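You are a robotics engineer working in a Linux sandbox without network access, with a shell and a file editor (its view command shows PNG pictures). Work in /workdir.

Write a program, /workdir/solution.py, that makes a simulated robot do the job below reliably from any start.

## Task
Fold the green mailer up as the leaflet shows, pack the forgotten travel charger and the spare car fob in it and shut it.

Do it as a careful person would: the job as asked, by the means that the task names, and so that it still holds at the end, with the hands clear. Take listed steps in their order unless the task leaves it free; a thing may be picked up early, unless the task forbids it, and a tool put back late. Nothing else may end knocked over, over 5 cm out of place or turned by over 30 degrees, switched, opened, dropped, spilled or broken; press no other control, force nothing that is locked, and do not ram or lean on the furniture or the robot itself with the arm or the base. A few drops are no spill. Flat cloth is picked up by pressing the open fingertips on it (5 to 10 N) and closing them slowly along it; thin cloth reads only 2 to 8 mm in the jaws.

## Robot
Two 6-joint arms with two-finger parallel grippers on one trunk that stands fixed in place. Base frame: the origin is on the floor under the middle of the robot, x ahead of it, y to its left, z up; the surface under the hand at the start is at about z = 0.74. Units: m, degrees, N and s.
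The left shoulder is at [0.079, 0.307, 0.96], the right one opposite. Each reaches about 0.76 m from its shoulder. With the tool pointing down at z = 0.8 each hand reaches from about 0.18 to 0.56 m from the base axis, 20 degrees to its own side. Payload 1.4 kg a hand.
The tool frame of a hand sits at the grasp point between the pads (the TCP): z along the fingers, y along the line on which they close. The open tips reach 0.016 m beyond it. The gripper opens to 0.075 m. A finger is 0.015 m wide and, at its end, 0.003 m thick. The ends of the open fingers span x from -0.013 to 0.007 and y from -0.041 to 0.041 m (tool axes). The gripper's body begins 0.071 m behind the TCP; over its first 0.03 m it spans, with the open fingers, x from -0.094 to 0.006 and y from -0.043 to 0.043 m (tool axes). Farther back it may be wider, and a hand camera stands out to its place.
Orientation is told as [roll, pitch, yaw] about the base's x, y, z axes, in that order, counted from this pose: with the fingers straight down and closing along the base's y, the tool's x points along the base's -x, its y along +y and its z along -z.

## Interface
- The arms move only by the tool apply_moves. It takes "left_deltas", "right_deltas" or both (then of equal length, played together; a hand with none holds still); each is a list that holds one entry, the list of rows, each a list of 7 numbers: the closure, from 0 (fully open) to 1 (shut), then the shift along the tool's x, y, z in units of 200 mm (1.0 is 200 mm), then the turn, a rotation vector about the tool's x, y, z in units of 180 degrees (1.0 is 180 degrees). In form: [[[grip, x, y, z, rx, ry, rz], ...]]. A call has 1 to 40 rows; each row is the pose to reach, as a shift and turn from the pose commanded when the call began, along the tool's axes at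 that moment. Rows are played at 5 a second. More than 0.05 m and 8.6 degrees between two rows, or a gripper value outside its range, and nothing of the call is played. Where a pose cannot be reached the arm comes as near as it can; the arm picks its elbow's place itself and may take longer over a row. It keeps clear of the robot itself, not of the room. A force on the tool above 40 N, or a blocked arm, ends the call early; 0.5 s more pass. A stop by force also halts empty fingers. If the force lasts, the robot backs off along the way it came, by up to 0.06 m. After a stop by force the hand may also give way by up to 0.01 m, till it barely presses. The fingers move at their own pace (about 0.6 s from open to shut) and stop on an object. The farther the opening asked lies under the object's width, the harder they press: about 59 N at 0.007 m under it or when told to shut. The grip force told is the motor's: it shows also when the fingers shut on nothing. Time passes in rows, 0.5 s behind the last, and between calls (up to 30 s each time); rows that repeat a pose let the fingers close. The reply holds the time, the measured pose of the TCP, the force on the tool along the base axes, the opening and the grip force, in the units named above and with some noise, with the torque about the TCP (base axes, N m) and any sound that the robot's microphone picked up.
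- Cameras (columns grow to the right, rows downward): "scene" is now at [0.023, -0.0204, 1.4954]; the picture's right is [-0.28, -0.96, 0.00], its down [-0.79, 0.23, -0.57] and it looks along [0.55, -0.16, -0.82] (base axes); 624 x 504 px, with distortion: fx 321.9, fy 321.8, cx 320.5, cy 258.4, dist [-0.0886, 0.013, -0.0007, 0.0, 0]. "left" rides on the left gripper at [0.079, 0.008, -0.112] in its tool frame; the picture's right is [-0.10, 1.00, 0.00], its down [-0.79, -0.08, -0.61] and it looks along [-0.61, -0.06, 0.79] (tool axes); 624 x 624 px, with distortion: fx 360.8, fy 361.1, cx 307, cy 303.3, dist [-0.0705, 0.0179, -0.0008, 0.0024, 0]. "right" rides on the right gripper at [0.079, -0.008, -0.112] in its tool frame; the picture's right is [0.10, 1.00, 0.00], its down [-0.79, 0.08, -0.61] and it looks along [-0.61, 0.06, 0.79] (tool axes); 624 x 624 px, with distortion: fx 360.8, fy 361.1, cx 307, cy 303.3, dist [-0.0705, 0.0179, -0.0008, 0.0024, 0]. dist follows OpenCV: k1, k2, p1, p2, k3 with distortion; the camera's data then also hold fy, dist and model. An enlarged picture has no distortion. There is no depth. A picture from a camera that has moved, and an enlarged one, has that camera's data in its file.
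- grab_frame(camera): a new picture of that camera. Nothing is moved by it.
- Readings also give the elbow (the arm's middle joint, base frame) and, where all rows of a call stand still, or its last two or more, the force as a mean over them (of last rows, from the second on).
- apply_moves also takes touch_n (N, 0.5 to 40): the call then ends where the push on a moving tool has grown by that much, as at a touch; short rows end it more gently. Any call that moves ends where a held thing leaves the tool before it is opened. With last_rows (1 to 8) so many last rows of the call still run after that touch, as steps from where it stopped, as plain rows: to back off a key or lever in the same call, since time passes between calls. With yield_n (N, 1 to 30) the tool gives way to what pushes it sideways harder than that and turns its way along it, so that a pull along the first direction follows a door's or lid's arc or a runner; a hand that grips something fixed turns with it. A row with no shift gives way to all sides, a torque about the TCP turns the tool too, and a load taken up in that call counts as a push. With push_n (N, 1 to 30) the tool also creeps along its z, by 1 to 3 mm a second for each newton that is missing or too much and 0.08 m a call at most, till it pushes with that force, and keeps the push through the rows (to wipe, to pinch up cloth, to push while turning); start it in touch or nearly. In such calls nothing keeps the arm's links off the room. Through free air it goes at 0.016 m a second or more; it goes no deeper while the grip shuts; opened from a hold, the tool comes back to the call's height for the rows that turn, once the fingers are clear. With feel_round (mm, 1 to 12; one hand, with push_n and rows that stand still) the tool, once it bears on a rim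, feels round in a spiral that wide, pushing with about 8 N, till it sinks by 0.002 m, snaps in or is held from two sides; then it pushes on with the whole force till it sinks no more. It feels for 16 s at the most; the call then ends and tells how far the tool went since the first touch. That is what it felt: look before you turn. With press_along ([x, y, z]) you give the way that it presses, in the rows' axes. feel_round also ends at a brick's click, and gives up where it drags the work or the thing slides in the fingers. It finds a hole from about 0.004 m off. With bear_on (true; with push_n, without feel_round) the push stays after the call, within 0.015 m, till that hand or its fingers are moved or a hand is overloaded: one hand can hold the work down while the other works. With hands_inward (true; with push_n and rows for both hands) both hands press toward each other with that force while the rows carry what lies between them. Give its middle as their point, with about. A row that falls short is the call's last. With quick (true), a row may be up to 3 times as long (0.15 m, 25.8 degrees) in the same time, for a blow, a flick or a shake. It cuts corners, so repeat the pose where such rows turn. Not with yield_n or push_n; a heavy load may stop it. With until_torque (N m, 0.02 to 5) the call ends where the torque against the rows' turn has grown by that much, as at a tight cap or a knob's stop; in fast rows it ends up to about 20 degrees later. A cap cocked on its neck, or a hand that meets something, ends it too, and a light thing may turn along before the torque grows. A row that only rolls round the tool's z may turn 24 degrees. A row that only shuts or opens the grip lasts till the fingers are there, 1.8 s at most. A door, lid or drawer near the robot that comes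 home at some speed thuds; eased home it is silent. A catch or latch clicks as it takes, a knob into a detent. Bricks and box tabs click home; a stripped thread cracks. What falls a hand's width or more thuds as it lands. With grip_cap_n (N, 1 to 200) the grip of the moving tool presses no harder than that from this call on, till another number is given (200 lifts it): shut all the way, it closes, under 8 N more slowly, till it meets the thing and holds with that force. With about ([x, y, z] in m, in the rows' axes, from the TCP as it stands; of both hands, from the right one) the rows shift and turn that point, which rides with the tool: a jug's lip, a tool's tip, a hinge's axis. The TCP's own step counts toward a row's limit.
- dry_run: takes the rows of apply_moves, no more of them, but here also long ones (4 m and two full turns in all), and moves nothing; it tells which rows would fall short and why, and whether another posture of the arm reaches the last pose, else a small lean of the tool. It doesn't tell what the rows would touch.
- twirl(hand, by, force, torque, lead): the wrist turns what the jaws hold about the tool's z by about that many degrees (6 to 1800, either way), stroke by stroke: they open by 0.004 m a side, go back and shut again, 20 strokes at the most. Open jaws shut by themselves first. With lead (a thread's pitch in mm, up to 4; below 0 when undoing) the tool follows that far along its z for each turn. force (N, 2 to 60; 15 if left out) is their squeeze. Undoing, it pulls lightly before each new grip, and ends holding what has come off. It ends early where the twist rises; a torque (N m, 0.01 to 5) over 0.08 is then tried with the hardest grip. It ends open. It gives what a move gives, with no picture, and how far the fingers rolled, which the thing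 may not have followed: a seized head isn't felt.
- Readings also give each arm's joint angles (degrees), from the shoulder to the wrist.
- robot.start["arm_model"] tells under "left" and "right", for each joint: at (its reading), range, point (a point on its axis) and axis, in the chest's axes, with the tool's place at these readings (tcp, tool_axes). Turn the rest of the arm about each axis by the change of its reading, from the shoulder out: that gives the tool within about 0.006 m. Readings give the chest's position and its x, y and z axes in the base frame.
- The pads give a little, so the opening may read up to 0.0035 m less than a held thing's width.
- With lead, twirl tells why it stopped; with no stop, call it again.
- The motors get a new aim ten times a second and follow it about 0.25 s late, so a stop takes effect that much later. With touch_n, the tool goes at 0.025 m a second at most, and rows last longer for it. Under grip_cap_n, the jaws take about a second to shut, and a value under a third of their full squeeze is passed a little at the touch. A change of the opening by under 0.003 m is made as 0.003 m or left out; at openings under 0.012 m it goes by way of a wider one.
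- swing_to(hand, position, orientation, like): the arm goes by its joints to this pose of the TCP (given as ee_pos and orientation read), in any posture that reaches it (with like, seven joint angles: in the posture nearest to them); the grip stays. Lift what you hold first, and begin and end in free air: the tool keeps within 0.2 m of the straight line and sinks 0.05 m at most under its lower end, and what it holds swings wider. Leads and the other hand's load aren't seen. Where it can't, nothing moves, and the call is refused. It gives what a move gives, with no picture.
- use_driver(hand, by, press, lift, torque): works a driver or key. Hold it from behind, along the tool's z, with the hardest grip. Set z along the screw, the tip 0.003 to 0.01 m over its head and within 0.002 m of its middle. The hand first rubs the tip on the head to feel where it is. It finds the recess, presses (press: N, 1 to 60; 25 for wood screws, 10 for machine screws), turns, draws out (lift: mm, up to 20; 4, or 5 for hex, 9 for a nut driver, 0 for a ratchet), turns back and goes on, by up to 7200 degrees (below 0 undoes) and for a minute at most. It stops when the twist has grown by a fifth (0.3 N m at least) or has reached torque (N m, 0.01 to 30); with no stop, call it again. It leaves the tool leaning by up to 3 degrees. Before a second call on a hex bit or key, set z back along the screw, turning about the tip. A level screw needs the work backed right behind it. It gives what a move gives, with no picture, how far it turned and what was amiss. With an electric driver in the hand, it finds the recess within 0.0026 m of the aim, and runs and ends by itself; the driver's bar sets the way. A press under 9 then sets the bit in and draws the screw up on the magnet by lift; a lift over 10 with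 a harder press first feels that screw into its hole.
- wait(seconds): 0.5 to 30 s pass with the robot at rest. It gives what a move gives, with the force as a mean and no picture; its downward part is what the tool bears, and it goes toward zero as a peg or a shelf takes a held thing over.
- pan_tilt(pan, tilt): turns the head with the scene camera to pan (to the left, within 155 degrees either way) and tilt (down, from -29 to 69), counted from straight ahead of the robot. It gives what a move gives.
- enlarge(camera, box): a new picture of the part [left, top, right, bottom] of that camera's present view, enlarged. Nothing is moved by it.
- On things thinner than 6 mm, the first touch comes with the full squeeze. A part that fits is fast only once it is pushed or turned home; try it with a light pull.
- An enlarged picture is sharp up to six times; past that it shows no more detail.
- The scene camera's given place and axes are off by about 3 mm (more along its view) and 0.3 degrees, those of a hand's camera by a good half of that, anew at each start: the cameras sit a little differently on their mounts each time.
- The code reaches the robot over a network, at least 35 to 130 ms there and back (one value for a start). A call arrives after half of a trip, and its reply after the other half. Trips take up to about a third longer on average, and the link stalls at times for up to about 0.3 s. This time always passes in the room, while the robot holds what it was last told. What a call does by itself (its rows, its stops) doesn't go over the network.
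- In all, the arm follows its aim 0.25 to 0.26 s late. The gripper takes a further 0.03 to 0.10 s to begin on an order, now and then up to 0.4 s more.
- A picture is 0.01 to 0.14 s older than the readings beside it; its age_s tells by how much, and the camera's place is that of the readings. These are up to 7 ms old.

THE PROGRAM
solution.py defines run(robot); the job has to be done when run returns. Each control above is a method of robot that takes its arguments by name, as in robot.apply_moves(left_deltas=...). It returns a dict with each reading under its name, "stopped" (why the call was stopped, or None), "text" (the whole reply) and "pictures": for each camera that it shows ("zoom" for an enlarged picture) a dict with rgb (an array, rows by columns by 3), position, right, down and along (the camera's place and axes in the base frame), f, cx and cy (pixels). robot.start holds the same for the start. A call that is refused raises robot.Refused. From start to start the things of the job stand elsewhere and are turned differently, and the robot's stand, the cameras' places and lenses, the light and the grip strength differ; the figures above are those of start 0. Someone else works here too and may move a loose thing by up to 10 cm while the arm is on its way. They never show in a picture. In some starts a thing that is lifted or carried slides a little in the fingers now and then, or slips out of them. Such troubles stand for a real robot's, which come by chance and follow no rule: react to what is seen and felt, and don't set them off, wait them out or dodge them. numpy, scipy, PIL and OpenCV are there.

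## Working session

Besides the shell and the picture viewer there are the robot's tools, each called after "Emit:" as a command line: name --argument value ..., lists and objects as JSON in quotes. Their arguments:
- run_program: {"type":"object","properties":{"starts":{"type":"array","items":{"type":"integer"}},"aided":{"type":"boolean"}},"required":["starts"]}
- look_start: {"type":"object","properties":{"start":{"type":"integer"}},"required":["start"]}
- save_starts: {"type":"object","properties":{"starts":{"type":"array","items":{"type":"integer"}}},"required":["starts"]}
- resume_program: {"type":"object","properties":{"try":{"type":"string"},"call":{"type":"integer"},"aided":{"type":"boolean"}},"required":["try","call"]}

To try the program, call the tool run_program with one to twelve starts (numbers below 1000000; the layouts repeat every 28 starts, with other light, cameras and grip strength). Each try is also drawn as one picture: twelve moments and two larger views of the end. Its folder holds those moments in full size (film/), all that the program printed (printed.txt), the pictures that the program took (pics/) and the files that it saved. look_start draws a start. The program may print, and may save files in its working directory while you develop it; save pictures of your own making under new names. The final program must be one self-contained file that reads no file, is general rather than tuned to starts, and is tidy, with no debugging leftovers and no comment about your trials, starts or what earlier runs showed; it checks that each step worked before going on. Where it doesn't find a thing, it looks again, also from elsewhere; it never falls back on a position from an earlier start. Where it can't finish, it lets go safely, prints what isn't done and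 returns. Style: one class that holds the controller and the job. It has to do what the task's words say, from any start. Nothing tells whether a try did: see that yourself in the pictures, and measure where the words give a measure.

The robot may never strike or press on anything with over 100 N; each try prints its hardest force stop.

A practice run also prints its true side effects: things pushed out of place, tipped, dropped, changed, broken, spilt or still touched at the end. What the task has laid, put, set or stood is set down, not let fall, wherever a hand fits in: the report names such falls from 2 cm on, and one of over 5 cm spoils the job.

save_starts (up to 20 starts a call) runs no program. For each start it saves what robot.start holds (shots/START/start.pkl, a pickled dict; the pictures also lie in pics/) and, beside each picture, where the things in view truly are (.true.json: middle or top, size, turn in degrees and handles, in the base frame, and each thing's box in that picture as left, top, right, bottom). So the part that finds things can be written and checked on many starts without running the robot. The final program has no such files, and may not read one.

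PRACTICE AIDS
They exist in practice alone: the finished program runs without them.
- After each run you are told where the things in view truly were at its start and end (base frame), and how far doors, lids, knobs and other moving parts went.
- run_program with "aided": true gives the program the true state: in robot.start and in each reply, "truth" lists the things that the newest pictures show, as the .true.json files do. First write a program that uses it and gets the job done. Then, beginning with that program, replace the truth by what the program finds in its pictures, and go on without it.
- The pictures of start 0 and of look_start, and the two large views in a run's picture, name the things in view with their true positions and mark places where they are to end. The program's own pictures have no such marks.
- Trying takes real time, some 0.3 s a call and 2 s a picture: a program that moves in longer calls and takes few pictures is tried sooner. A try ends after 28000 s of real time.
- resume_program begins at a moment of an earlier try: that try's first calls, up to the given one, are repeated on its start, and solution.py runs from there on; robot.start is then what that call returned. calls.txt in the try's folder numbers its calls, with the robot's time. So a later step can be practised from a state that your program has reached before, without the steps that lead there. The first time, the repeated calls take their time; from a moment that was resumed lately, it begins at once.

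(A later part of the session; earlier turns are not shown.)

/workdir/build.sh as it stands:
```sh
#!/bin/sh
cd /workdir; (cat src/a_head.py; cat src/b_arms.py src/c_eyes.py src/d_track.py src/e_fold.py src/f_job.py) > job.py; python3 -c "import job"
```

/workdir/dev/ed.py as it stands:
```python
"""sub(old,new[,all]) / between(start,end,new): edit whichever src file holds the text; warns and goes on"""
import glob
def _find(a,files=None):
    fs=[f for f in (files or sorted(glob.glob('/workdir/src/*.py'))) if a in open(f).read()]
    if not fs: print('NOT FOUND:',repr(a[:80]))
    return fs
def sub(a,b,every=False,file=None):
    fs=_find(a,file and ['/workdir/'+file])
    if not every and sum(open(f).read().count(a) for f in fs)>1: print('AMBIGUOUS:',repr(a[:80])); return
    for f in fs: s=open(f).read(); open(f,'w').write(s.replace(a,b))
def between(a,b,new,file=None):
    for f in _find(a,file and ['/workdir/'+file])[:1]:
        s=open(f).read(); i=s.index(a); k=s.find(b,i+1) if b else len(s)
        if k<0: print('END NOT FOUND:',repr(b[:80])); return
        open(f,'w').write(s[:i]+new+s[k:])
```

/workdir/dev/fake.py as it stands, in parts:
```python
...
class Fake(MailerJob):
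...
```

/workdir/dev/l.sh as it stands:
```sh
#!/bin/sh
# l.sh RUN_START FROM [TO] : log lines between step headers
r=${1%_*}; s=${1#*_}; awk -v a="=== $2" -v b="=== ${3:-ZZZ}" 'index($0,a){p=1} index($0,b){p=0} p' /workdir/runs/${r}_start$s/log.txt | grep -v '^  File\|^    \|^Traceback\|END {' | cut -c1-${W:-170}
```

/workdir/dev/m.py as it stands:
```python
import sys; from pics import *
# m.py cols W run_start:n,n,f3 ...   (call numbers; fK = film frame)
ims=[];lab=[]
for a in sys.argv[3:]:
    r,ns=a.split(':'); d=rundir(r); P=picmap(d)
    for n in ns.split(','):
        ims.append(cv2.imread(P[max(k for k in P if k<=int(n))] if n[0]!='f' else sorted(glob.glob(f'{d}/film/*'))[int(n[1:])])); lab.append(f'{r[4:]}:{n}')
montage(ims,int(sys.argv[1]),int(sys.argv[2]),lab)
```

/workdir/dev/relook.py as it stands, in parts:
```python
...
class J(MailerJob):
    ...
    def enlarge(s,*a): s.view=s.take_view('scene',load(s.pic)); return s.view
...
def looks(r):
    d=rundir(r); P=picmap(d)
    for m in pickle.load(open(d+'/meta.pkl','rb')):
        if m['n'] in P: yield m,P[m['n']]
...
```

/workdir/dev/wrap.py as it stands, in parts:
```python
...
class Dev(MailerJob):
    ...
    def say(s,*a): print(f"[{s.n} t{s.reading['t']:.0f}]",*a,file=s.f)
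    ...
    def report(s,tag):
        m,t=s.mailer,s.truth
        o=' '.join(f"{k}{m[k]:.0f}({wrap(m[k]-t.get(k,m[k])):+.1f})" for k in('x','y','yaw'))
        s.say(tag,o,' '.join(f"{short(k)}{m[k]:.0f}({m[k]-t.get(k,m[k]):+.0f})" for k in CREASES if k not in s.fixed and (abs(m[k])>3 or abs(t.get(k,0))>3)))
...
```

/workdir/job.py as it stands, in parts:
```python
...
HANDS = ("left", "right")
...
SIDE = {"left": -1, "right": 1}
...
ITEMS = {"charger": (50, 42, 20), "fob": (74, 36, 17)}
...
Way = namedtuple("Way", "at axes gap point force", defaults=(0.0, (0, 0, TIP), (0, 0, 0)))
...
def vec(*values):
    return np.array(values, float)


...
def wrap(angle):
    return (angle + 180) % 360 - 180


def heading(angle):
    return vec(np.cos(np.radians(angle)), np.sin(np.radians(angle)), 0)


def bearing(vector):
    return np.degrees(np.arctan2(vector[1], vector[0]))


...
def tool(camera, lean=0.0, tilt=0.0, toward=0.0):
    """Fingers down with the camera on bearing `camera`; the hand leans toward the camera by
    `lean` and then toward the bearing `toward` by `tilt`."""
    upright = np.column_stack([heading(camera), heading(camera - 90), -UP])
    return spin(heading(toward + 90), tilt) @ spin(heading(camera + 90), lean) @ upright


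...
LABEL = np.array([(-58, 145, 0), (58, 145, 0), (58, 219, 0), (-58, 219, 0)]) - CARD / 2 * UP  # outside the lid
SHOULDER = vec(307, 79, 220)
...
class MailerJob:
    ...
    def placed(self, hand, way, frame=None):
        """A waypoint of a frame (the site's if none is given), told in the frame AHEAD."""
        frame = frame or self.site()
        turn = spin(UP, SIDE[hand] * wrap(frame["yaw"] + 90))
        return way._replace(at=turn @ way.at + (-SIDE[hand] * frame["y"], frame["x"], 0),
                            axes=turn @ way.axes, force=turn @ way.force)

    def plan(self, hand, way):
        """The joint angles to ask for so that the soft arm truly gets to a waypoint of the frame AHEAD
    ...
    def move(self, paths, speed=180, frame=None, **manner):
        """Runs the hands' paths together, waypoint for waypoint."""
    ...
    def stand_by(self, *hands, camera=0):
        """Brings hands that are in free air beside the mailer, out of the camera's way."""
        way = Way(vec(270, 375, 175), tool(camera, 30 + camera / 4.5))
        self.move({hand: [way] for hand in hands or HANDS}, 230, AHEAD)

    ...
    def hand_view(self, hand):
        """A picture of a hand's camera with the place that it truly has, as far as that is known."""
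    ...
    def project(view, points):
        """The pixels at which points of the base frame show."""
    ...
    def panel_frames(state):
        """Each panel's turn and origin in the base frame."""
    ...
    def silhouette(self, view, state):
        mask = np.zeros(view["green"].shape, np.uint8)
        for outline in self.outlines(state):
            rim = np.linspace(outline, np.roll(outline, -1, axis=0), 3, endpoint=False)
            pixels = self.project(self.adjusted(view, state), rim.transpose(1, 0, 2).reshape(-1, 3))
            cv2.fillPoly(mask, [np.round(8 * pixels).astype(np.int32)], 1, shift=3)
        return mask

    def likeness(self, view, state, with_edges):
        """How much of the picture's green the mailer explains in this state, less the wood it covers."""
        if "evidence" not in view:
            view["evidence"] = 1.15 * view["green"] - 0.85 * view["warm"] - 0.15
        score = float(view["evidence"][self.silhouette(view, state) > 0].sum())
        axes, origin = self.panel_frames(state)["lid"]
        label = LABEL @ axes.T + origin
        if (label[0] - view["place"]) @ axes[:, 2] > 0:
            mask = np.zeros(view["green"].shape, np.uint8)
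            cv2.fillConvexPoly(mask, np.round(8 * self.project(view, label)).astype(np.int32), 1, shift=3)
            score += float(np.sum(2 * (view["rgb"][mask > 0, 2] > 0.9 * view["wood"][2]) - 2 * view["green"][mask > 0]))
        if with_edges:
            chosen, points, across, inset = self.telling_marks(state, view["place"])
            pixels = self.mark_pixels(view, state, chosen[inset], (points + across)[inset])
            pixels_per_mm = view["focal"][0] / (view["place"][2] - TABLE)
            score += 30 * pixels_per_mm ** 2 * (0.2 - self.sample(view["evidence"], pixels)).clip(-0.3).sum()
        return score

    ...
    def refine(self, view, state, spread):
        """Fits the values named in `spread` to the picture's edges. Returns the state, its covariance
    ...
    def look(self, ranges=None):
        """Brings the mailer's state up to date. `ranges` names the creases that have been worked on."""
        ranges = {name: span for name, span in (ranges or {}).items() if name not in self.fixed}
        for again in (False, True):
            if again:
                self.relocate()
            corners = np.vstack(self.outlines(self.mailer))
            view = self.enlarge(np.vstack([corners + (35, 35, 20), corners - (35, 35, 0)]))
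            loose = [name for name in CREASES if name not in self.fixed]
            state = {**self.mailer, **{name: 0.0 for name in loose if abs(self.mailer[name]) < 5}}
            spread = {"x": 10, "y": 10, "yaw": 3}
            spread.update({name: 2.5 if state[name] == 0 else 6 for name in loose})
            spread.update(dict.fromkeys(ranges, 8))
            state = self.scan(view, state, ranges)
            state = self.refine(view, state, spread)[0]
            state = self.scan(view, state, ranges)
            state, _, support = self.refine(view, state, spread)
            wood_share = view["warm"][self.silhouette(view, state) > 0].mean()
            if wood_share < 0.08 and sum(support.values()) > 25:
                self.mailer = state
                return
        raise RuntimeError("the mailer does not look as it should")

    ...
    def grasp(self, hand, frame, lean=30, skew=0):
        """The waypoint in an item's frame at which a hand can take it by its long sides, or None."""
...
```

```bash
cd /workdir; W=200 dev/l.sh 053_26 "roll in"
```

```text
[163 t315] === roll in the left side (wall 1)
[165 t316]  r[71,67,165] e[0,2,1] F[-1,0,1] w2.2 |  x372 tilt3 RO3
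[167 t318]  l[255,0,40] e[-1,-1,0] F[-1,-2,1] | 
[169 t320]  l[218,0,6] e[2,-1,-3] F[-1,-1,1] | 
[171 t322]  r[59,67,163] e[1,0,0] F[-1,-2,6] w2.2 |  tilt0 LO5 LR3 LI2
[173 t324]  l[140,0,114] e[1,0,-2] F[2,2,-2] |  LO61 LR8 LI7
[175 t326]  l[47,0,93] e[3,0,0] F[0,2,0] |  LFE95 LBE98 LO91 LR52 LI14
[177 t327]  l[43,0,55] e[3,3,2] F[0,0,3] |  LBE94 LR80 LI33
[179 t329]  l[69,0,23] e[-1,3,3] F[-2,0,1] w30.4 |  LFE89 LBE89 LO89 LR83 LI75
[181 t330]  l[88,0,18] e[-1,5,9] F[-2,0,8] w8.3 |  y-5 LR69 LI111
[182 t330]   !! left hand would fall short: row 9 (row 9: the arm would meet the robot's body; short by 0.012 m and 2.0 degrees; no clear posture reaches the last pose from here; it does with the tool
[183 t332]  l[91,9,24] e[1,-4,0] F[0,-1,17] w9.3 |  LR79 LI101
[185 t335]  l[92,5,99] e[2,-1,-2] F[1,0,-1] | 
[187 t338]  l[270,375,175] e[-1,-2,-2] F[-2,0,-1] |  RO0
[188 t338] LOOK(0.2s) x376(+3.4) y-2(+2.1) yaw-91(+0.3) F81(-2) B84(+0) L3(+1) RFE91(+4) RBE98(+3) RO-3(-4)
[188 t338] === press the left tabs home (wall 84)
[190 t342]  l[91,0,95] e[1,-2,-1] F[-1,2,2] | 
[192 t346]   !! heard: click, click
[192 t346]  l[91,0,100] e[0,-2,-4] F[0,0,-2] |  L-1 F88 B87 LR86 LI94
[194 t349]  l[270,375,175] e[0,-2,-1] F[-2,-1,0] | 
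[195 t349] LOOK(0.2s) x377(+3.8) y-2(+2.4) yaw-91(+0.2) F87(-1) B87(-0) RFE90(+3) RBE98(+3) RO-3(-3)
[195 t349] === roll in the right side (wall 125)
[197 t352]  r[121,71,226] e[0,-2,-3] F[-1,0,-2] |  T8
[199 t353]  r[270,375,175] e[0,0,-1] F[2,0,1] | 
[200 t353] LOOK(0.2s) x376(+3.3) y-2(+2.5) yaw-91(+0.4) F86(-2) B88(+0) T7(-1) RFE91(+4) RBE98(+3) RO-4(-4)
[202 t358]  l[93,8,22] e[-1,1,1] F[0,0,1] | 
[204 t360]  l[93,8,22] e[0,0,1] F[0,0,0] w8.6 | 
[206 t362]  l[93,396,23] e[0,-2,0] F[0,0,0] w8.6 |  x380
[208 t363]  l[93,8,22] e[0,-4,0] F[-3,1,8] w8.6 | 
[209 t363] LOOK(0.2s) x384(+4.0) y-0(+3.8) yaw-91(-0.8) F87(-1) B87(-1) T8(-0) RFE89(+2) RBE99(+4)
[211 t364]  l[94,4,22] e[0,1,1] F[0,0,2] w8.6 |  y-3 tilt3
[213 t368]  r[255,0,40] e[0,0,1] F[-2,1,1] | 
[215 t369]  r[218,0,6] e[1,-1,-3] F[2,-3,-2] | 
[217 t370]  l[93,4,22] e[0,0,0] F[0,0,7] w8.6 |  tilt0 RO5 RR3 RI2
[219 t373]  r[140,0,114] e[1,1,-1] F[2,-1,-1] |  RO61 RR8 RI7
[221 t375]  r[47,0,93] e[4,0,-1] F[-2,-3,1] |  RFE90 RO90 RR54 RI14
[223 t376]  r[43,0,55] e[4,0,1] F[-2,-2,2] |  RR99
[225 t378]  r[69,0,23] e[-2,3,4] F[0,1,2] |  RBE93 RI56
[227 t379]  r[88,0,18] e[-4,7,8] F[1,1,3] w8.6 |  x382 y0 RBE90 RR69 RI111
[229 t382]   !! heard: click, click
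[229 t382]  r[88,11,24] e[1,-5,-4] F[2,0,16] w9.3 |  RR81 RI99
[231 t385]  r[89,6,94] e[2,0,-3] F[0,0,-1] | 
[233 t388]  r[270,375,175] e[-1,-1,0] F[-3,0,-1] |  B88
[234 t388] LOOK(0.2s) x386(+3.8) y4(+3.9) yaw-90(-0.2) F87(-1) B88(-0) T8(-1)
[234 t388] === press the right tabs home (wall 238)
[235 t388] LOOK(0.2s) x386(+3.7) y4(+3.8) yaw-90(-0.2) F87(-1) B88(-0) T8(-1)
[235 t388] === pack the charger (wall 240)
[237 t391]  l[91,7,97] e[2,-1,-3] F[0,1,-1] | 
[239 t394]  l[270,375,175] e[-1,-2,0] F[-1,0,0] | 
[240 t394] LOOK(0.2s) x386(+2.9) y3(+2.7) yaw-90(-0.1) F88(-1) B89(-0) T8(-0)
[241 t394] packed? charger False [384. 519.  21.  10.]
[243 t398]  l[490,290,200] e[-1,-1,-1] F[-2,-2,-1] r[490,290,200] e[-1,0,1] F[-3,2,-1] | 
[245 t398] item charger [387.1 521.7  21.2] err [3.1 2.7 0.2] 0.99
[247 t400]  l[516,373,108] e[1,0,0] F[1,1,1] | 
[248 t400] item charger [385.6 525.2  21.8] err [1.6 6.2 0.8] 0.96
[250 t402]  l[525,386,7] e[1,2,4] F[-1,1,1] |  charger[375, 456, 24, 10]
[252 t407]  l[525,386,7] e[0,-1,0] F[0,-1,-1] | 
[252 t407] WITHDRAW
RuntimeError: the jaws did not shut on the charger's sides
[269 t417] LOOK(0.2s) x386(+2.9) y3(+2.7) yaw-90(-0.1) F88(-1) B89(-0) T8(-0)
[270 t417] packed? charger False [374. 456.  25.  10.]
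[272 t418]  l[490,290,200] e[-1,-1,-1] F[-1,0,0] r[490,290,200] e[0,0,1] F[1,0,1] | 
[274 t418] item charger [376.8 458.2  24.5] err [ 2.8  2.2 -0.5] 0.99
[276 t420]  l[452,363,108] e[0,0,-1] F[1,0,0] | 
[277 t420] item charger [376.3 461.2  25.2] err [2.3 5.2 0.2] 0.97
[279 t423]  l[461,376,7] e[0,-1,0] F[-1,1,2] | 
[281 t425]  l[461,376,7] e[0,0,0] F[0,0,0] w41.6 | 
[283 t428]  l[243,361,25] e[0,-3,-1] F[-1,1,1] w41.6 |  charger[354, 240, -1, 27]
[284 t428] LOOK(0.1s) x386(+3.1) y3(+2.6) yaw-90(-0.0) F88(-1) B89(-0) T8(-0)
[286 t431]  l[31,4,35] e[1,-1,0] F[1,0,0] w41.6 |  charger[381, 31, 0, 37]
[288 t433]  l[31,4,10] e[1,-2,2] F[-1,1,3] w41.6 |  charger[381, 32, 0, 14]
[290 t435]  l[31,-1,115] e[1,1,-3] F[0,0,0] | 
[292 t438]  l[270,375,175] e[0,-1,0] F[-1,-2,-1] | 
[293 t438] LOOK(0.2s) x386(+3.0) y3(+2.7) yaw-90(+0.0) F88(-1) B89(+0) T8(-0)
[294 t438] packed? charger True [381.  32.   0.  13.]
[295 t438] LOOK(0.1s) x386(+3.0) y3(+2.7) yaw-90(+0.0) F88(-1) B89(+0) T8(-0)
[295 t438] === pack the fob (wall 317)
[296 t438] packed? fob False [ 566. -327.   -1.    8.]
[298 t442]  l[490,290,200] e[-1,1,1] F[1,1,0] r[490,290,200] e[-1,0,0] F[1,0,0] | 
[300 t442] item fob [ 559.9 -320.7   -0.7] err [-6.1  6.3  0.3] 0.97
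[302 t445]  r[320,545,108] e[-1,-1,1] F[-1,0,0] | 
[303 t445] item fob [ 563.9 -324.9   -0.7] err [-2.1  2.1  0.3] 0.93
[305 t447]  r[325,564,7] e[-1,-2,1] F[0,0,2] | 
[307 t450]  r[325,564,7] e[-1,0,1] F[1,0,0] w35.5 | 
[309 t452]  r[237,361,25] e[1,-3,-2] F[1,0,-1] w35.5 |  fob[361, -242, 0, 23]
[310 t452] LOOK(0.2s) x386(+3.0) y3(+2.6) yaw-90(+0.0) F88(-1) B89(-0) T8(-0)
[312 t456]  r[31,4,35] e[0,-1,2] F[0,1,1] w35.5 |  fob[391, -32, 0, 36]
[314 t457]  r[31,4,10] e[1,-2,2] F[0,0,4] w35.5 |  fob[390, -33, 0, 12]
[316 t460]  r[31,-1,115] e[1,-1,-2] F[-1,-1,-1] | 
[318 t463]  r[270,375,175] e[0,-2,0] F[-2,2,-1] | 
[319 t463] LOOK(0.2s) x386(+2.9) y3(+2.7) yaw-90(+0.0) F88(-1) B89(-0) T8(-0)
[320 t463] packed? fob True [390. -33.   0.  11.]
[321 t463] LOOK(0.2s) x386(+2.9) y3(+2.7) yaw-90(+0.0) F88(-1) B89(-0) T8(-0)
[321 t463] === bend the left wing (wall 370)
[323 t466]  r[58,59,164] e[-1,2,3] F[0,-1,1] | 
[325 t468]  r[58,59,164] e[-1,2,2] F[-1,1,0] w2.2 |  T3
[327 t469]  r[58,59,164] e[0,0,1] F[-2,1,6] w2.2 | 
[328 t469] LOOK(0.2s) x387(+3.8) y3(+2.6) yaw-90(-0.2) F88(-1) B89(-0)
[330 t474]  l[120,77,134] e[1,1,-2] F[1,0,2] | 
[332 t477]  l[46,32,134] e[-1,9,7] F[-1,1,1] |  y-2 F89 LW165
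[335 t485]  l[177,24,169] e[0,-1,1] F[-3,0,1] |  LW96
[337 t487]  l[270,375,175] e[0,0,-1] F[2,1,0] | 
[338 t487] LOOK(0.6s) x386(+3.2) y1(+2.4) yaw-90(+0.1) F88(-1) B90(-0) LW95(-0)
[338 t487] === bend the right wing (wall 449)
[340 t491]  r[121,58,229] e[0,-1,-3] F[2,0,-1] |  T9
[342 t492]  r[270,375,175] e[1,-1,0] F[3,-1,0] | 
[343 t492] LOOK(0.1s) x386(+3.4) y2(+2.7) yaw-90(+0.1) F88(-2) B90(+0) T7(-2) LW95(-0)
[345 t497]  l[58,59,164] e[0,-1,2] F[0,1,0] | 
[347 t499]  l[58,59,164] e[0,0,3] F[0,1,2] w2.2 |  T3 charger[379, 31, 0, 13]
[349 t500]  l[58,59,164] e[0,0,1] F[-1,1,6] w2.2 | 
[350 t500] LOOK(0.1s) x386(+3.7) y2(+2.9) yaw-90(+0.2) F88(-1) B90(+0) LW96(+0)
[352 t506]  r[120,77,134] e[1,1,-2] F[3,0,0] | 
[354 t509]  r[46,32,134] e[0,8,6] F[0,0,1] |  y0 RW167 B90 charger[378, 32, -2, 13] fob[387, -33, -1, 12]
[357 t517]  r[177,24,169] e[0,-1,0] F[-2,0,-1] |  RW98
[359 t519]  r[270,375,175] e[0,0,0] F[3,0,0] | 
[360 t519] LOOK(0.5s) x384(+3.3) y3(+3.1) yaw-91(+0.3) F88(-1) B90(+0) LW96(+1) RW97(-1)
[360 t519] === bend the tuck flap (wall 543)
[362 t522]  l[121,58,229] e[0,-1,-4] F[-2,0,-2] |  T9
[364 t524]  l[270,375,175] e[0,0,-1] F[2,1,0] | 
[365 t524] LOOK(0.1s) x384(+3.3) y2(+3.3) yaw-91(-0.7) F88(-1) B90(-0) T5(-4) LW96(-0) RW98(+0)
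[367 t526]  l[55,53,202] e[-1,0,3] F[-1,0,1] | 
[369 t528]  l[55,53,202] e[-1,1,3] F[-1,0,1] w1.9 |  x380 T6
[371 t531]  l[55,42,183] e[0,0,2] F[0,0,7] w1.9 |  yaw-92 tilt4 T84 L2 charger[378, 33, -3, 17] fob[385, -33, -2, 15]
[374 t539]  l[118,25,217] e[-2,1,0] F[1,0,1] |  x383 y-2 tilt0 T47 L-0 charger[381, 30, -3, 13] fob[388, -35, -2, 11]
[376 t542]  l[270,375,175] e[-1,-1,0] F[-2,0,0] | 
[377 t542] LOOK(0.5s) x386(+2.9) y1(+2.8) yaw-92(-0.0) F88(-1) B91(+1) T45(-2) LW96(+0) RW98(+0)
[377 t542] === lower the lid (wall 600)
[379 t544]  l[0,58,212] e[0,-1,3] F[1,-1,1] | 
[381 t548]  l[0,-75,70] e[-1,3,3] F[-1,1,1] |  x396 T59 L75 charger[396, 30, -4, 13] fob[400, -36, -4, 11]
[384 t556]  l[140,-43,201] e[0,2,-1] F[0,0,0] |  T48 L44
[386 t557]  l[270,375,175] e[-1,1,1] F[-1,0,0] | 
[388 t557] RELOCATE x392(-4.6) y3(+4.8) yaw-91(+2.0) F88(-1) B91(+1) L-1(-45) T45(-3)
[389 t557] LOOK(5.1s) x392(-4.6) y3(+4.8) yaw-91(+2.0) F88(-1) B91(+1) L-1(-45) T45(-3)
[389 t557] WITHDRAW
RuntimeError: the mailer does not look as it should
[400 t570] LOOK(2.0s) x400(+2.8) y1(+3.3) yaw-93(-0.4) F88(-1) B93(+2) L43(-1) T41(-6)
[400 t570] === curl the tuck flap (wall 663)
[402 t575]  l[0,-90,164] e[-1,0,2] F[1,0,1] | 
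[404 t580]  r[-15,64,48] e[1,0,-2] F[3,1,-1] | 
[406 t583]  l[0,-35,95] e[2,-3,-3] F[-2,0,1] r[-15,64,48] e[0,2,1] F[-1,-1,1] |  x401 yaw-94 T114 L48 charger[401, 31, -5, 13] fob[405, -36, -5, 11]
[409 t592]  l[150,-96,175] e[-1,0,-1] F[1,-2,0] r[-15,64,48] e[0,3,1] F[-1,-1,0] |  L44
[411 t594]  r[160,100,120] e[0,0,-3] F[4,0,-1] |  T66
[413 t597]  l[270,375,175] e[0,-1,0] F[2,0,0] r[270,375,175] e[0,1,0] F[2,0,0] | 
[414 t597] LOOK(2.1s) x404(+3.4) y2(+3.7) yaw-95(+0.3) F89(-1) B93(+2) L43(-1) T54(-12)
[416 t603]  l[0,-91,151] e[-1,1,2] F[0,1,1] | 
[418 t606]  r[-15,64,48] e[1,0,-3] F[2,1,0] | 
[420 t609]  l[0,-35,95] e[2,-5,-4] F[-4,1,2] r[-15,64,48] e[1,-1,-1] F[2,-1,1] |  x403 yaw-96 T115 L49 charger[403, 32, -7, 13]
[423 t618]  l[150,-96,175] e[-1,1,0] F[0,-2,1] r[-15,64,48] e[1,1,-2] F[0,0,-1] |  L44
[425 t621]  r[160,100,120] e[0,1,-2] F[-1,0,0] |  T68
[427 t624]  l[270,375,175] e[-1,-1,-1] F[-3,-1,-1] r[270,375,175] e[-1,1,-1] F[1,0,0] | 
[429 t624] RELOCATE x409(+5.9) y2(+2.7) yaw-96(+0.4) F89(-1) B93(+2) L43(-1) T54(-14)
[430 t624] LOOK(5.3s) x409(+5.9) y2(+2.7) yaw-96(+0.4) F89(-1) B93(+2) L43(-1) T54(-14)
[430 t624] WITHDRAW
RuntimeError: the mailer does not look as it should
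[441 t636] LOOK(2.1s) x406(+3.1) y2(+3.4) yaw-96(-0.1) F89(-1) B93(+2) L43(-1) T42(-26)
[443 t642]  l[0,-90,164] e[-1,0,2] F[-1,1,0] | 
[445 t646]  r[-15,64,48] e[1,0,-2] F[2,1,-1] | 
[447 t649]  l[0,-35,95] e[2,-4,-3] F[-2,-1,1] r[-15,64,48] e[0,-1,0] F[4,0,0] |  T115 L50 charger[405, 32, -8, 13] fob[406, -35, -7, 11]
[450 t658]  l[150,-96,175] e[0,0,-1] F[2,-1,0] r[-15,64,48] e[1,1,-1] F[-1,0,-1] |  x405 y0 L44
[452 t661]  r[160,100,120] e[0,1,-2] F[1,-1,0] |  T69
[454 t664]  l[270,375,175] e[0,-2,0] F[1,-1,-1] r[270,375,175] e[-2,1,0] F[1,1,0] | 
[456 t664] RELOCATE x411(+5.6) y4(+4.4) yaw-96(+0.9) F89(-1) B93(+2) L43(-1) T42(-27)
[457 t664] LOOK(5.3s) x411(+5.6) y4(+4.4) yaw-96(+0.9) F89(-1) B93(+2) L43(-1) T42(-27)
[457 t664] WITHDRAW
RuntimeError: the mailer does not look as it should
[468 t676] LOOK(2.0s) x408(+3.0) y3(+2.9) yaw-97(-0.0) F89(-1) B93(+2) L43(-1) T47(-22)
[468 t676] WITHDRAW
RuntimeError: it did not work in several tries
```

View /workdir/runs/053_start26/film.png

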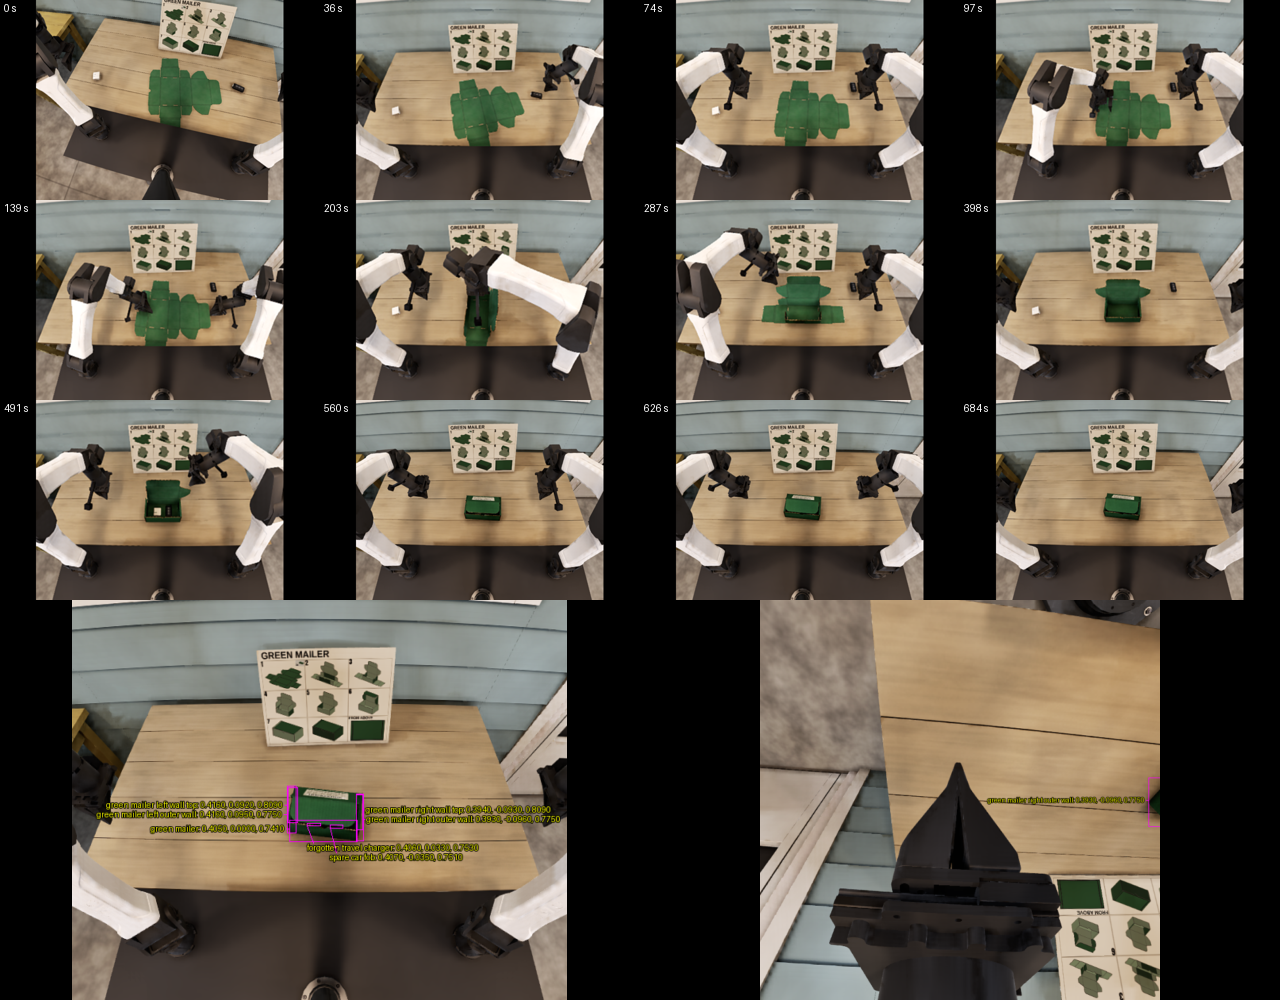

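```bash
cd /workdir && cat dev/relook.py; python3 dev/m.py 3 420 053_26:377,387,400,414,428,468
```

```text
"""relook.py RUN_START[:n,n] ... [-v] : repeats look() offline on saved pictures; with :n draws overlays (red estimate, blue truth)"""
import sys; sys.path[:0]=['/workdir','/workdir/dev']
from job import *; from pics import *
import pickle
def short(n): return ''.join(w[0] for w in n.split()).upper()
class J(MailerJob):
    def __init__(s): s.marks=s.edge_marks()
    def enlarge(s,*a): s.view=s.take_view('scene',load(s.pic)); return s.view
    def relocate(s): pass
def looks(r):
    d=rundir(r); P=picmap(d)
    for m in pickle.load(open(d+'/meta.pkl','rb')):
        if m['n'] in P: yield m,P[m['n']]
def relook(j,m,pic):
    j.pic=pic; j.wood=dict(m['wood']); j.mailer=dict(m['before']); j.fixed=m['fixed']; j.latched={h for h in HANDS if f'{h} rim' in j.fixed}
    try: j.look(m['ranges']); return True
    except RuntimeError: return False
def draw(j,states):
    im=cv2.resize(cv2.imread(j.pic),None,fx=2,fy=2)
    for st,c in states:
        for o in j.outlines(st): cv2.polylines(im,[np.round(8*(2*j.project(j.view,o)+.5)).astype('i4')],True,c,1,cv2.LINE_AA,3)
    return im
if __name__=='__main__':
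    j=J(); ims=[]; lab=[]; lim=float(os.environ.get('LIM',4.5))
    for a in sys.argv[1:]:
        r,_,ns=a.partition(':'); ns=[int(n) for n in ns.split(',') if n]
        for m,pic in looks(r):
            if ns and m['n'] not in ns: continue
            ok=relook(j,m,pic); e=j.mailer; t={**e,**m['truth']}
            bad=[f'{short(k)}{e[k]:.0f}({e[k]-t[k]:+.0f})' for k in CREASES if k not in j.fixed and abs(e[k]-t[k])>lim]
            if bad or ns or not ok or max(abs(e['x']-t['x']),abs(e['y']-t['y']))>9: print(r,m['n'],'' if ok else 'FAILED','dx%.0f dy%.0f'%(e['x']-t['x'],e['y']-t['y']),*bad,'|',*map(short,m['ranges'] or []))
            if ns: ims.append(draw(j,[(e,(0,0,255)),({**t,'x':e['x'],'y':e['y'],'yaw':e['yaw']},(255,0,0))])); lab.append(f'{r}:{m["n"]}')
    if ims: montage(ims,min(len(ims),3 if len(ims)>4 else 2),520 if len(ims)>4 else 780,lab)
```

View /workdir/tmp/a.png

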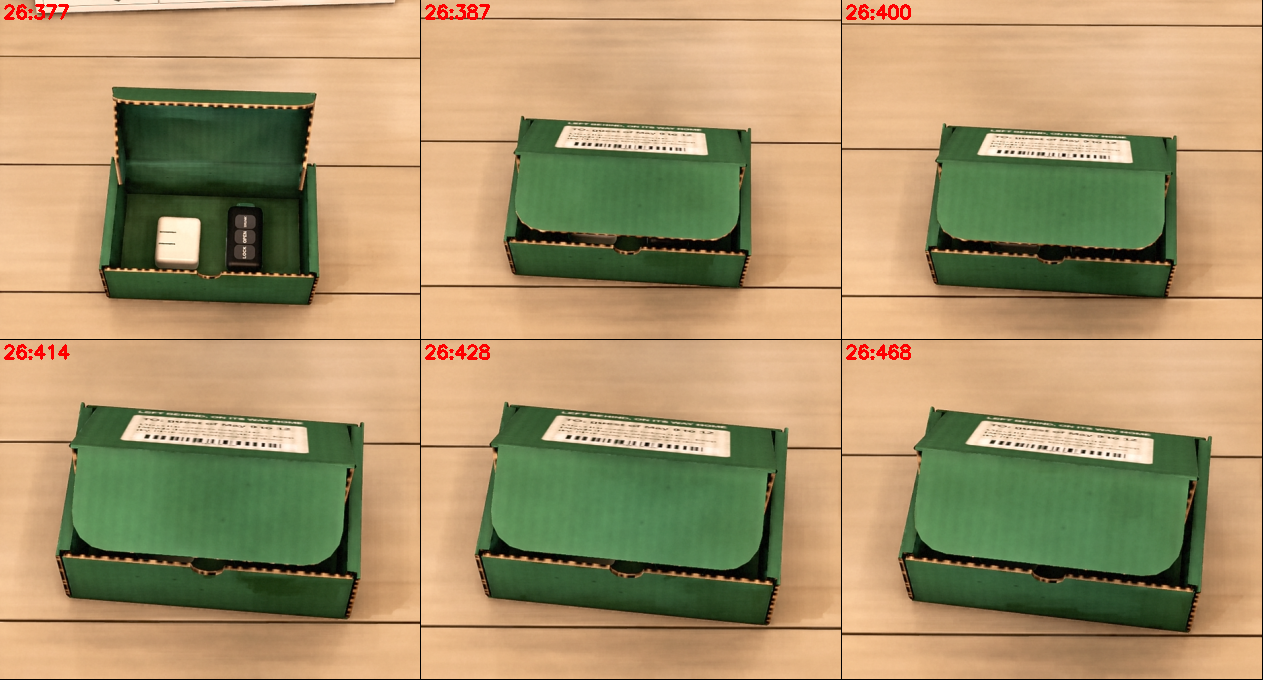

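```bash
cd /workdir && python3 - <<'X'
import sys; sys.path[:0]=['/workdir','/workdir/dev']
from fake import *
j=Fake(26); j.mailer=dict(j.m0,x=400,y=0,yaw=-90)
for u,v,z,c,l in [(186,-30,258,0,42),(142,-30,270,0,35),(200,-30,235,0,45),(200,-40,240,-15,42),(200,-70,240,-20,42),(170,-70,230,-25,40),(230,-30,215,0,48),(220,-90,220,-25,45)]:
    w=Way(vec(u,v,z),tool(c,l)); cam=w.at+w.axes@(79,0,-128)
    print((u,v,z,c,l),cam,[round(j.plan('right',j.placed('right',w,dict(x=x,y=0,yaw=-90)))[1]) for x in (370,400,430)])
X
```

```text
(186, -30, 258, 0, 42) [330. -30. 300.] [13, 12, 11]
(142, -30, 270, 0, 35) [280. -30. 330.] [16, 15, 12]
(200, -30, 235, 0, 45) [346. -30. 270.] [16, 15, 14]
(200, -40, 240, -15, 42) [339. -77. 282.] [28, 29, 29]
(200, -70, 240, -20, 42) [ 336. -119.  282.] [31, 32, 33]
(170, -70, 230, -25, 40) [ 299. -130.  277.] [41, 42, 42]
(230, -30, 215, 0, 48) [378. -30. 242.] [13, 13, 12]
(220, -90, 220, -25, 45) [ 353. -152.  255.] [34, 37, 40]
```

```bash
cd /workdir && cat > tmp/farreach.py <<'X'
import sys; sys.path[:0]=['/workdir','/workdir/dev']
from fake import *
j=Fake(26); j.mailer=dict(j.m0,x=400,y=0,yaw=-90)
for y in (0,60,150,300,450,560):
    o=[]
    for lean,tilt in ((30,0),(45,0),(49,0),(0,62),(0,72)):
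        best=0
        for x in range(500,860,5):
            p=vec(y,x,7 if not tilt else 20); b=bearing(SHOULDER-p)
            w=Way(p,tool(b,lean)) if not tilt else Way(p,tool(b+90,0,tilt,b))
            if j.plan('right',w)[1]>2: best=x
        o.append(best)
    print(y,o)
for k in range(28):
    f=Fake(k); print(k,{n:(round(v['x']),round(v['y']),round(np.hypot(v['x']-79,abs(v['y'])-307))) for n,v in f.it.items()})
X
python3 tmp/farreach.py
```

```text
0 [605, 675, 690, 750, 760]
60 [635, 700, 715, 775, 785]
150 [665, 730, 745, 800, 810]
300 [685, 745, 760, 815, 825]
450 [665, 730, 745, 800, 810]
560 [630, 695, 710, 765, 775]
0 {'charger': (556, 120, 512), 'fob': (500, -550, 486)}
1 {'charger': (629, 214, 558), 'fob': (567, -364, 491)}
2 {'charger': (364, 239, 293), 'fob': (404, -559, 411)}
3 {'charger': (351, 211, 288), 'fob': (343, -315, 264)}
4 {'charger': (517, 191, 453), 'fob': (415, -405, 350)}
5 {'charger': (490, 214, 421), 'fob': (420, -434, 364)}
6 {'charger': (349, 271, 272), 'fob': (490, -380, 417)}
7 {'charger': (396, 297, 317), 'fob': (586, -313, 507)}
8 {'charger': (497, 375, 423), 'fob': (503, -245, 429)}
9 {'charger': (361, 289, 283), 'fob': (422, -286, 344)}
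10 {'charger': (493, 335, 415), 'fob': (575, -195, 508)}
11 {'charger': (406, 252, 332), 'fob': (465, -537, 449)}
12 {'charger': (509, 227, 437), 'fob': (370, -562, 387)}
13 {'charger': (268, 414, 217), 'fob': (528, -344, 451)}
14 {'charger': (533, 368, 458), 'fob': (590, -334, 512)}
15 {'charger': (419, 148, 375), 'fob': (560, -540, 534)}
16 {'charger': (536, 246, 461), 'fob': (486, -430, 425)}
17 {'charger': (638, 25, 626), 'fob': (550, -478, 501)}
18 {'charger': (367, 365, 294), 'fob': (568, -320, 489)}
19 {'charger': (576, 324, 497), 'fob': (543, -279, 465)}
20 {'charger': (435, 179, 378), 'fob': (652, -384, 578)}
21 {'charger': (421, 260, 345), 'fob': (568, -428, 504)}
22 {'charger': (447, 319, 368), 'fob': (514, -342, 436)}
23 {'charger': (546, 236, 472), 'fob': (506, -339, 428)}
24 {'charger': (503, 228, 431), 'fob': (680, -392, 607)}
25 {'charger': (438, 339, 360), 'fob': (584, -323, 505)}
26 {'charger': (384, 519, 371), 'fob': (504, -335, 426)}
27 {'charger': (370, 347, 294), 'fob': (570, -353, 493)}
```

```bash
cd /workdir && cat > tmp/farreach2.py <<'X'
import sys; sys.path[:0]=['/workdir','/workdir/dev']
from fake import *
rng=np.random.default_rng(0); tot={n:0 for n in ITEMS}; N=12
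for k in range(28):
    j=Fake(k); j.mailer=dict(j.m0); bad=[]
    for n,f in j.it.items():
        for i in range(N):
            d=rng.uniform(50,100)*heading(360*(i+rng.uniform())/N); fr=dict(x=f['x']+d[0],y=f['y']+d[1],yaw=f['yaw']+rng.uniform(-10,10))
            if fr['x']<j.robot.start.get('edge',230): continue
            if not any(j.grasp(h,fr,l,s) for h in sorted(HANDS,key=lambda h:SIDE[h]*fr['y']) for s in (0,-15,15,-30,30) for l in (30,45,10)):
                tot[n]+=1; bad.append((n[0],round(fr['x']),round(fr['y']),round(fr['yaw']),round(np.hypot(fr['x']-79,abs(fr['y'])-307))))
    if bad: print(k,bad,flush=True)
print({n:v/N/28 for n,v in tot.items()})
X
timeout 550 python3 tmp/farreach2.py
```

```text
1 [('c', 692, 249, 74, 616), ('c', 676, 267, 84, 598), ('c', 652, 126, 69, 601), ('c', 705, 166, 69, 642), ('c', 703, 192, 83, 634)]
13 [('c', 241, 369, -12, 174), ('c', 247, 330, -6, 169)]
15 [('f', 618, -595, 65, 611), ('f', 645, -568, 67, 623)]
17 [('c', 718, 55, 27, 686), ('c', 709, 84, 30, 668), ('c', 704, 20, 37, 688), ('f', 638, -524, 66, 599)]
24 [('f', 750, -354, -74, 673), ('f', 749, -344, -65, 671), ('f', 698, -328, -81, 619), ('f', 736, -418, -71, 666)]
{'charger': 0.029761904761904764, 'fob': 0.020833333333333336}
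```

```bash
cd /workdir && python3 - <<'X'
import sys; sys.path[:0]=['/workdir','/workdir/dev']
from relook import *
j=J()
for m,pic in looks('053_26'):
    if m['n']<376: continue
    j.wood=dict(m['wood']); j.pic=pic; v=j.enlarge(); t={**m['after'],**m['truth']}; t.update(x=t['x']+3,y=t['y']+3)
    st,_,sup=j.refine(v,t,{'x':10,'y':10,'yaw':3,'lid':8,'tuck':8})
    print(m['n'],v['warm'][j.silhouette(v,st)>0].mean().round(3),sum(sup.values()),{k:int(x) for k,x in sup.items() if x},[round(st[k]-t[k]) for k in('x','y','lid','tuck')])
X
```

```text
377 0.054 236 {'base': 32, 'front': 30, 'lid': 33, 'tuck': 68, 'left wing': 15, 'left outer': 25, 'left rim': 21, 'right wing': 8, 'right outer': 3, 'right rim': 1} [0, 0, 2, -3]
389 0.096 121 {'base': 31, 'front': 30, 'lid': 3, 'left wing': 4, 'left outer': 2, 'left rim': 1, 'right wing': 1, 'right outer': 27, 'right rim': 22} [0, 1, 5, 0]
400 0.067 117 {'base': 14, 'front': 45, 'lid': 3, 'left wing': 4, 'left outer': 1, 'left rim': 1, 'right wing': 1, 'right outer': 26, 'right rim': 22} [-1, 1, 3, 0]
414 0.083 130 {'base': 37, 'front': 37, 'lid': 4, 'left wing': 5, 'left outer': 2, 'left rim': 1, 'right outer': 22, 'right rim': 22} [0, 1, 3, 0]
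430 0.09 139 {'base': 37, 'front': 40, 'lid': 6, 'left wing': 7, 'left outer': 2, 'right outer': 26, 'right rim': 21} [0, 1, 2, 0]
441 0.07 112 {'base': 14, 'front': 35, 'lid': 7, 'left wing': 7, 'left outer': 2, 'right outer': 25, 'right rim': 22} [-1, 1, 2, 0]
457 0.092 140 {'base': 38, 'front': 37, 'lid': 6, 'left wing': 7, 'left outer': 6, 'left rim': 1, 'right outer': 24, 'right rim': 21} [0, 0, 2, 0]
468 0.071 99 {'base': 2, 'front': 32, 'lid': 7, 'left wing': 8, 'left outer': 2, 'left rim': 2, 'right outer': 24, 'right rim': 22} [-1, 0, 2, 0]
```

```bash
cd /workdir && PYTHONPATH=dev python3 - <<'X'
from ed import *
between('''        axes, origin = self.panel_frames(state)["lid"]
        label = LABEL''','''        if with_edges:''','''        label = self.label_pixels(view, state)
        score += float(np.sum(2 * (view["rgb"][label, 2] > 0.9 * view["wood"][2]) - 2 * view["green"][label]))
''')
sub('''    def likeness(self''','''    def label_pixels(self, view, state):
        """Where the white label on the lid's outside shows."""
        axes, origin = self.panel_frames(state)["lid"]
        label, mask = LABEL @ axes.T + origin, np.zeros(view["green"].shape, np.uint8)
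        if (label[0] - view["place"]) @ axes[:, 2] > 0:
            cv2.fillConvexPoly(mask, np.round(8 * self.project(view, label)).astype(np.int32), 1, shift=3)
        return np.nonzero(mask) if mask.any() else ([], [])

    def likeness(self''')
sub('''score += float(np.sum(2 * (view["rgb"][label, 2] > 0.9 * view["wood"][2]) - 2 * view["green"][label]))''','''score += float(np.sum(2 * (view["rgb"][label][:, 2] > 0.9 * view["wood"][2]) - 2 * view["green"][label]))''')
sub('''        return np.nonzero(mask) if mask.any() else ([], [])''','''        return mask > 0''')
sub('''            wood_share = view["warm"][self.silhouette(view, state) > 0].mean()
''','''            plain = (self.silhouette(view, state) > 0) & ~self.label_pixels(view, state)
            wood_share = cv2.morphologyEx(view["warm"], cv2.MORPH_OPEN, np.ones((7, 7)))[plain].mean()
''')
X
./build.sh; sed -i 's/; j.latched=.*$//' dev/relook.py; time python3 dev/relook.py 053_26 052_13 052_17 | cut -c1-150
cat > dev/x_side.py <<'X'

class Dev(Dev):
    def look(s,ranges=None):
        try: super().look(ranges)
        except RuntimeError:
            if not(ranges and 'lid' in ranges): raise
            s.say('LOOK FAILED')
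        if ranges and 'lid' in ranges:
            for i,(u,v,z,c,l) in enumerate([(186,-30,258,0,42),(170,-70,230,-25,40)]):
                s.move({'right':[Way(vec(u,v,z),tool(c,l))]*2}); w=s.hand_view('right')
                pickle.dump(dict(n=s.n,pose=i,place=w['place'],axes=w['axes'],wood=dict(s.wood),mailer=dict(s.mailer),truth=dict(s.truth),fixed=set(s.fixed)),open(f'side_{s.n}.pkl','wb'))
            s.stand_by('right'); s.mailer.update(lid=s.truth['lid'],tuck=s.truth['tuck']); s.report('TRUTH')
X
cat > mkdev.sh <<'X'
#!/bin/sh
cd /workdir; ./build.sh && (cat job.py dev/wrap.py $2; echo "OPTIONS=dict($1)") > solution.py; python3 -c "import solution"
X
./mkdev.sh "" dev/x_side.py; (for i in $(seq 1 60); do echo $(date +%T) $(free -m | sed -n 2p) $(uptime); sleep 60; done > tmp/mem.txt 2>&1 &)
```

```text
053_26 389  dx3 dy3 T41(-6) | L T
053_26 400  dx3 dy3 T41(-6) | L T
053_26 414  dx3 dy4 T54(-12) | L T
053_26 430  dx3 dy3 L40(-5) T55(-14) | L T
053_26 441  dx3 dy3 T42(-26) | L T
053_26 457  dx3 dy3 T47(-22) | L T
053_26 468  dx3 dy3 T47(-22) | L T
052_13 109  dx6 dy1 T31(+13) | B
052_13 122  dx6 dy2 T44(+27) | F
052_13 195 FAILED dx39 dy34 F82(-6) B83(-5) T3(-8) RBE95(+6) RO-2(-92) RR2(-82) RI2(-93) | RO RR RI
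052_13 199  dx9 dy1 RFE79(-10) RBE79(-10) RR90(+6) RI5(-90) |
052_13 220 FAILED dx-37 dy188 T3(-7) LO-2(-5) RFE79(-10) RBE79(-10) RR90(+8) RI5(-92) | RO RR RI
052_13 224  dx9 dy2 RFE73(-17) RBE73(-16) RR31(-51) RI0(-97) |
052_13 231  dx8 dy2 RFE75(-14) RBE74(-16) RR92(+11) RI2(-95) | RO RR RI
real	0m50.438s
user	0m48.922s
sys	0m0.371s
```

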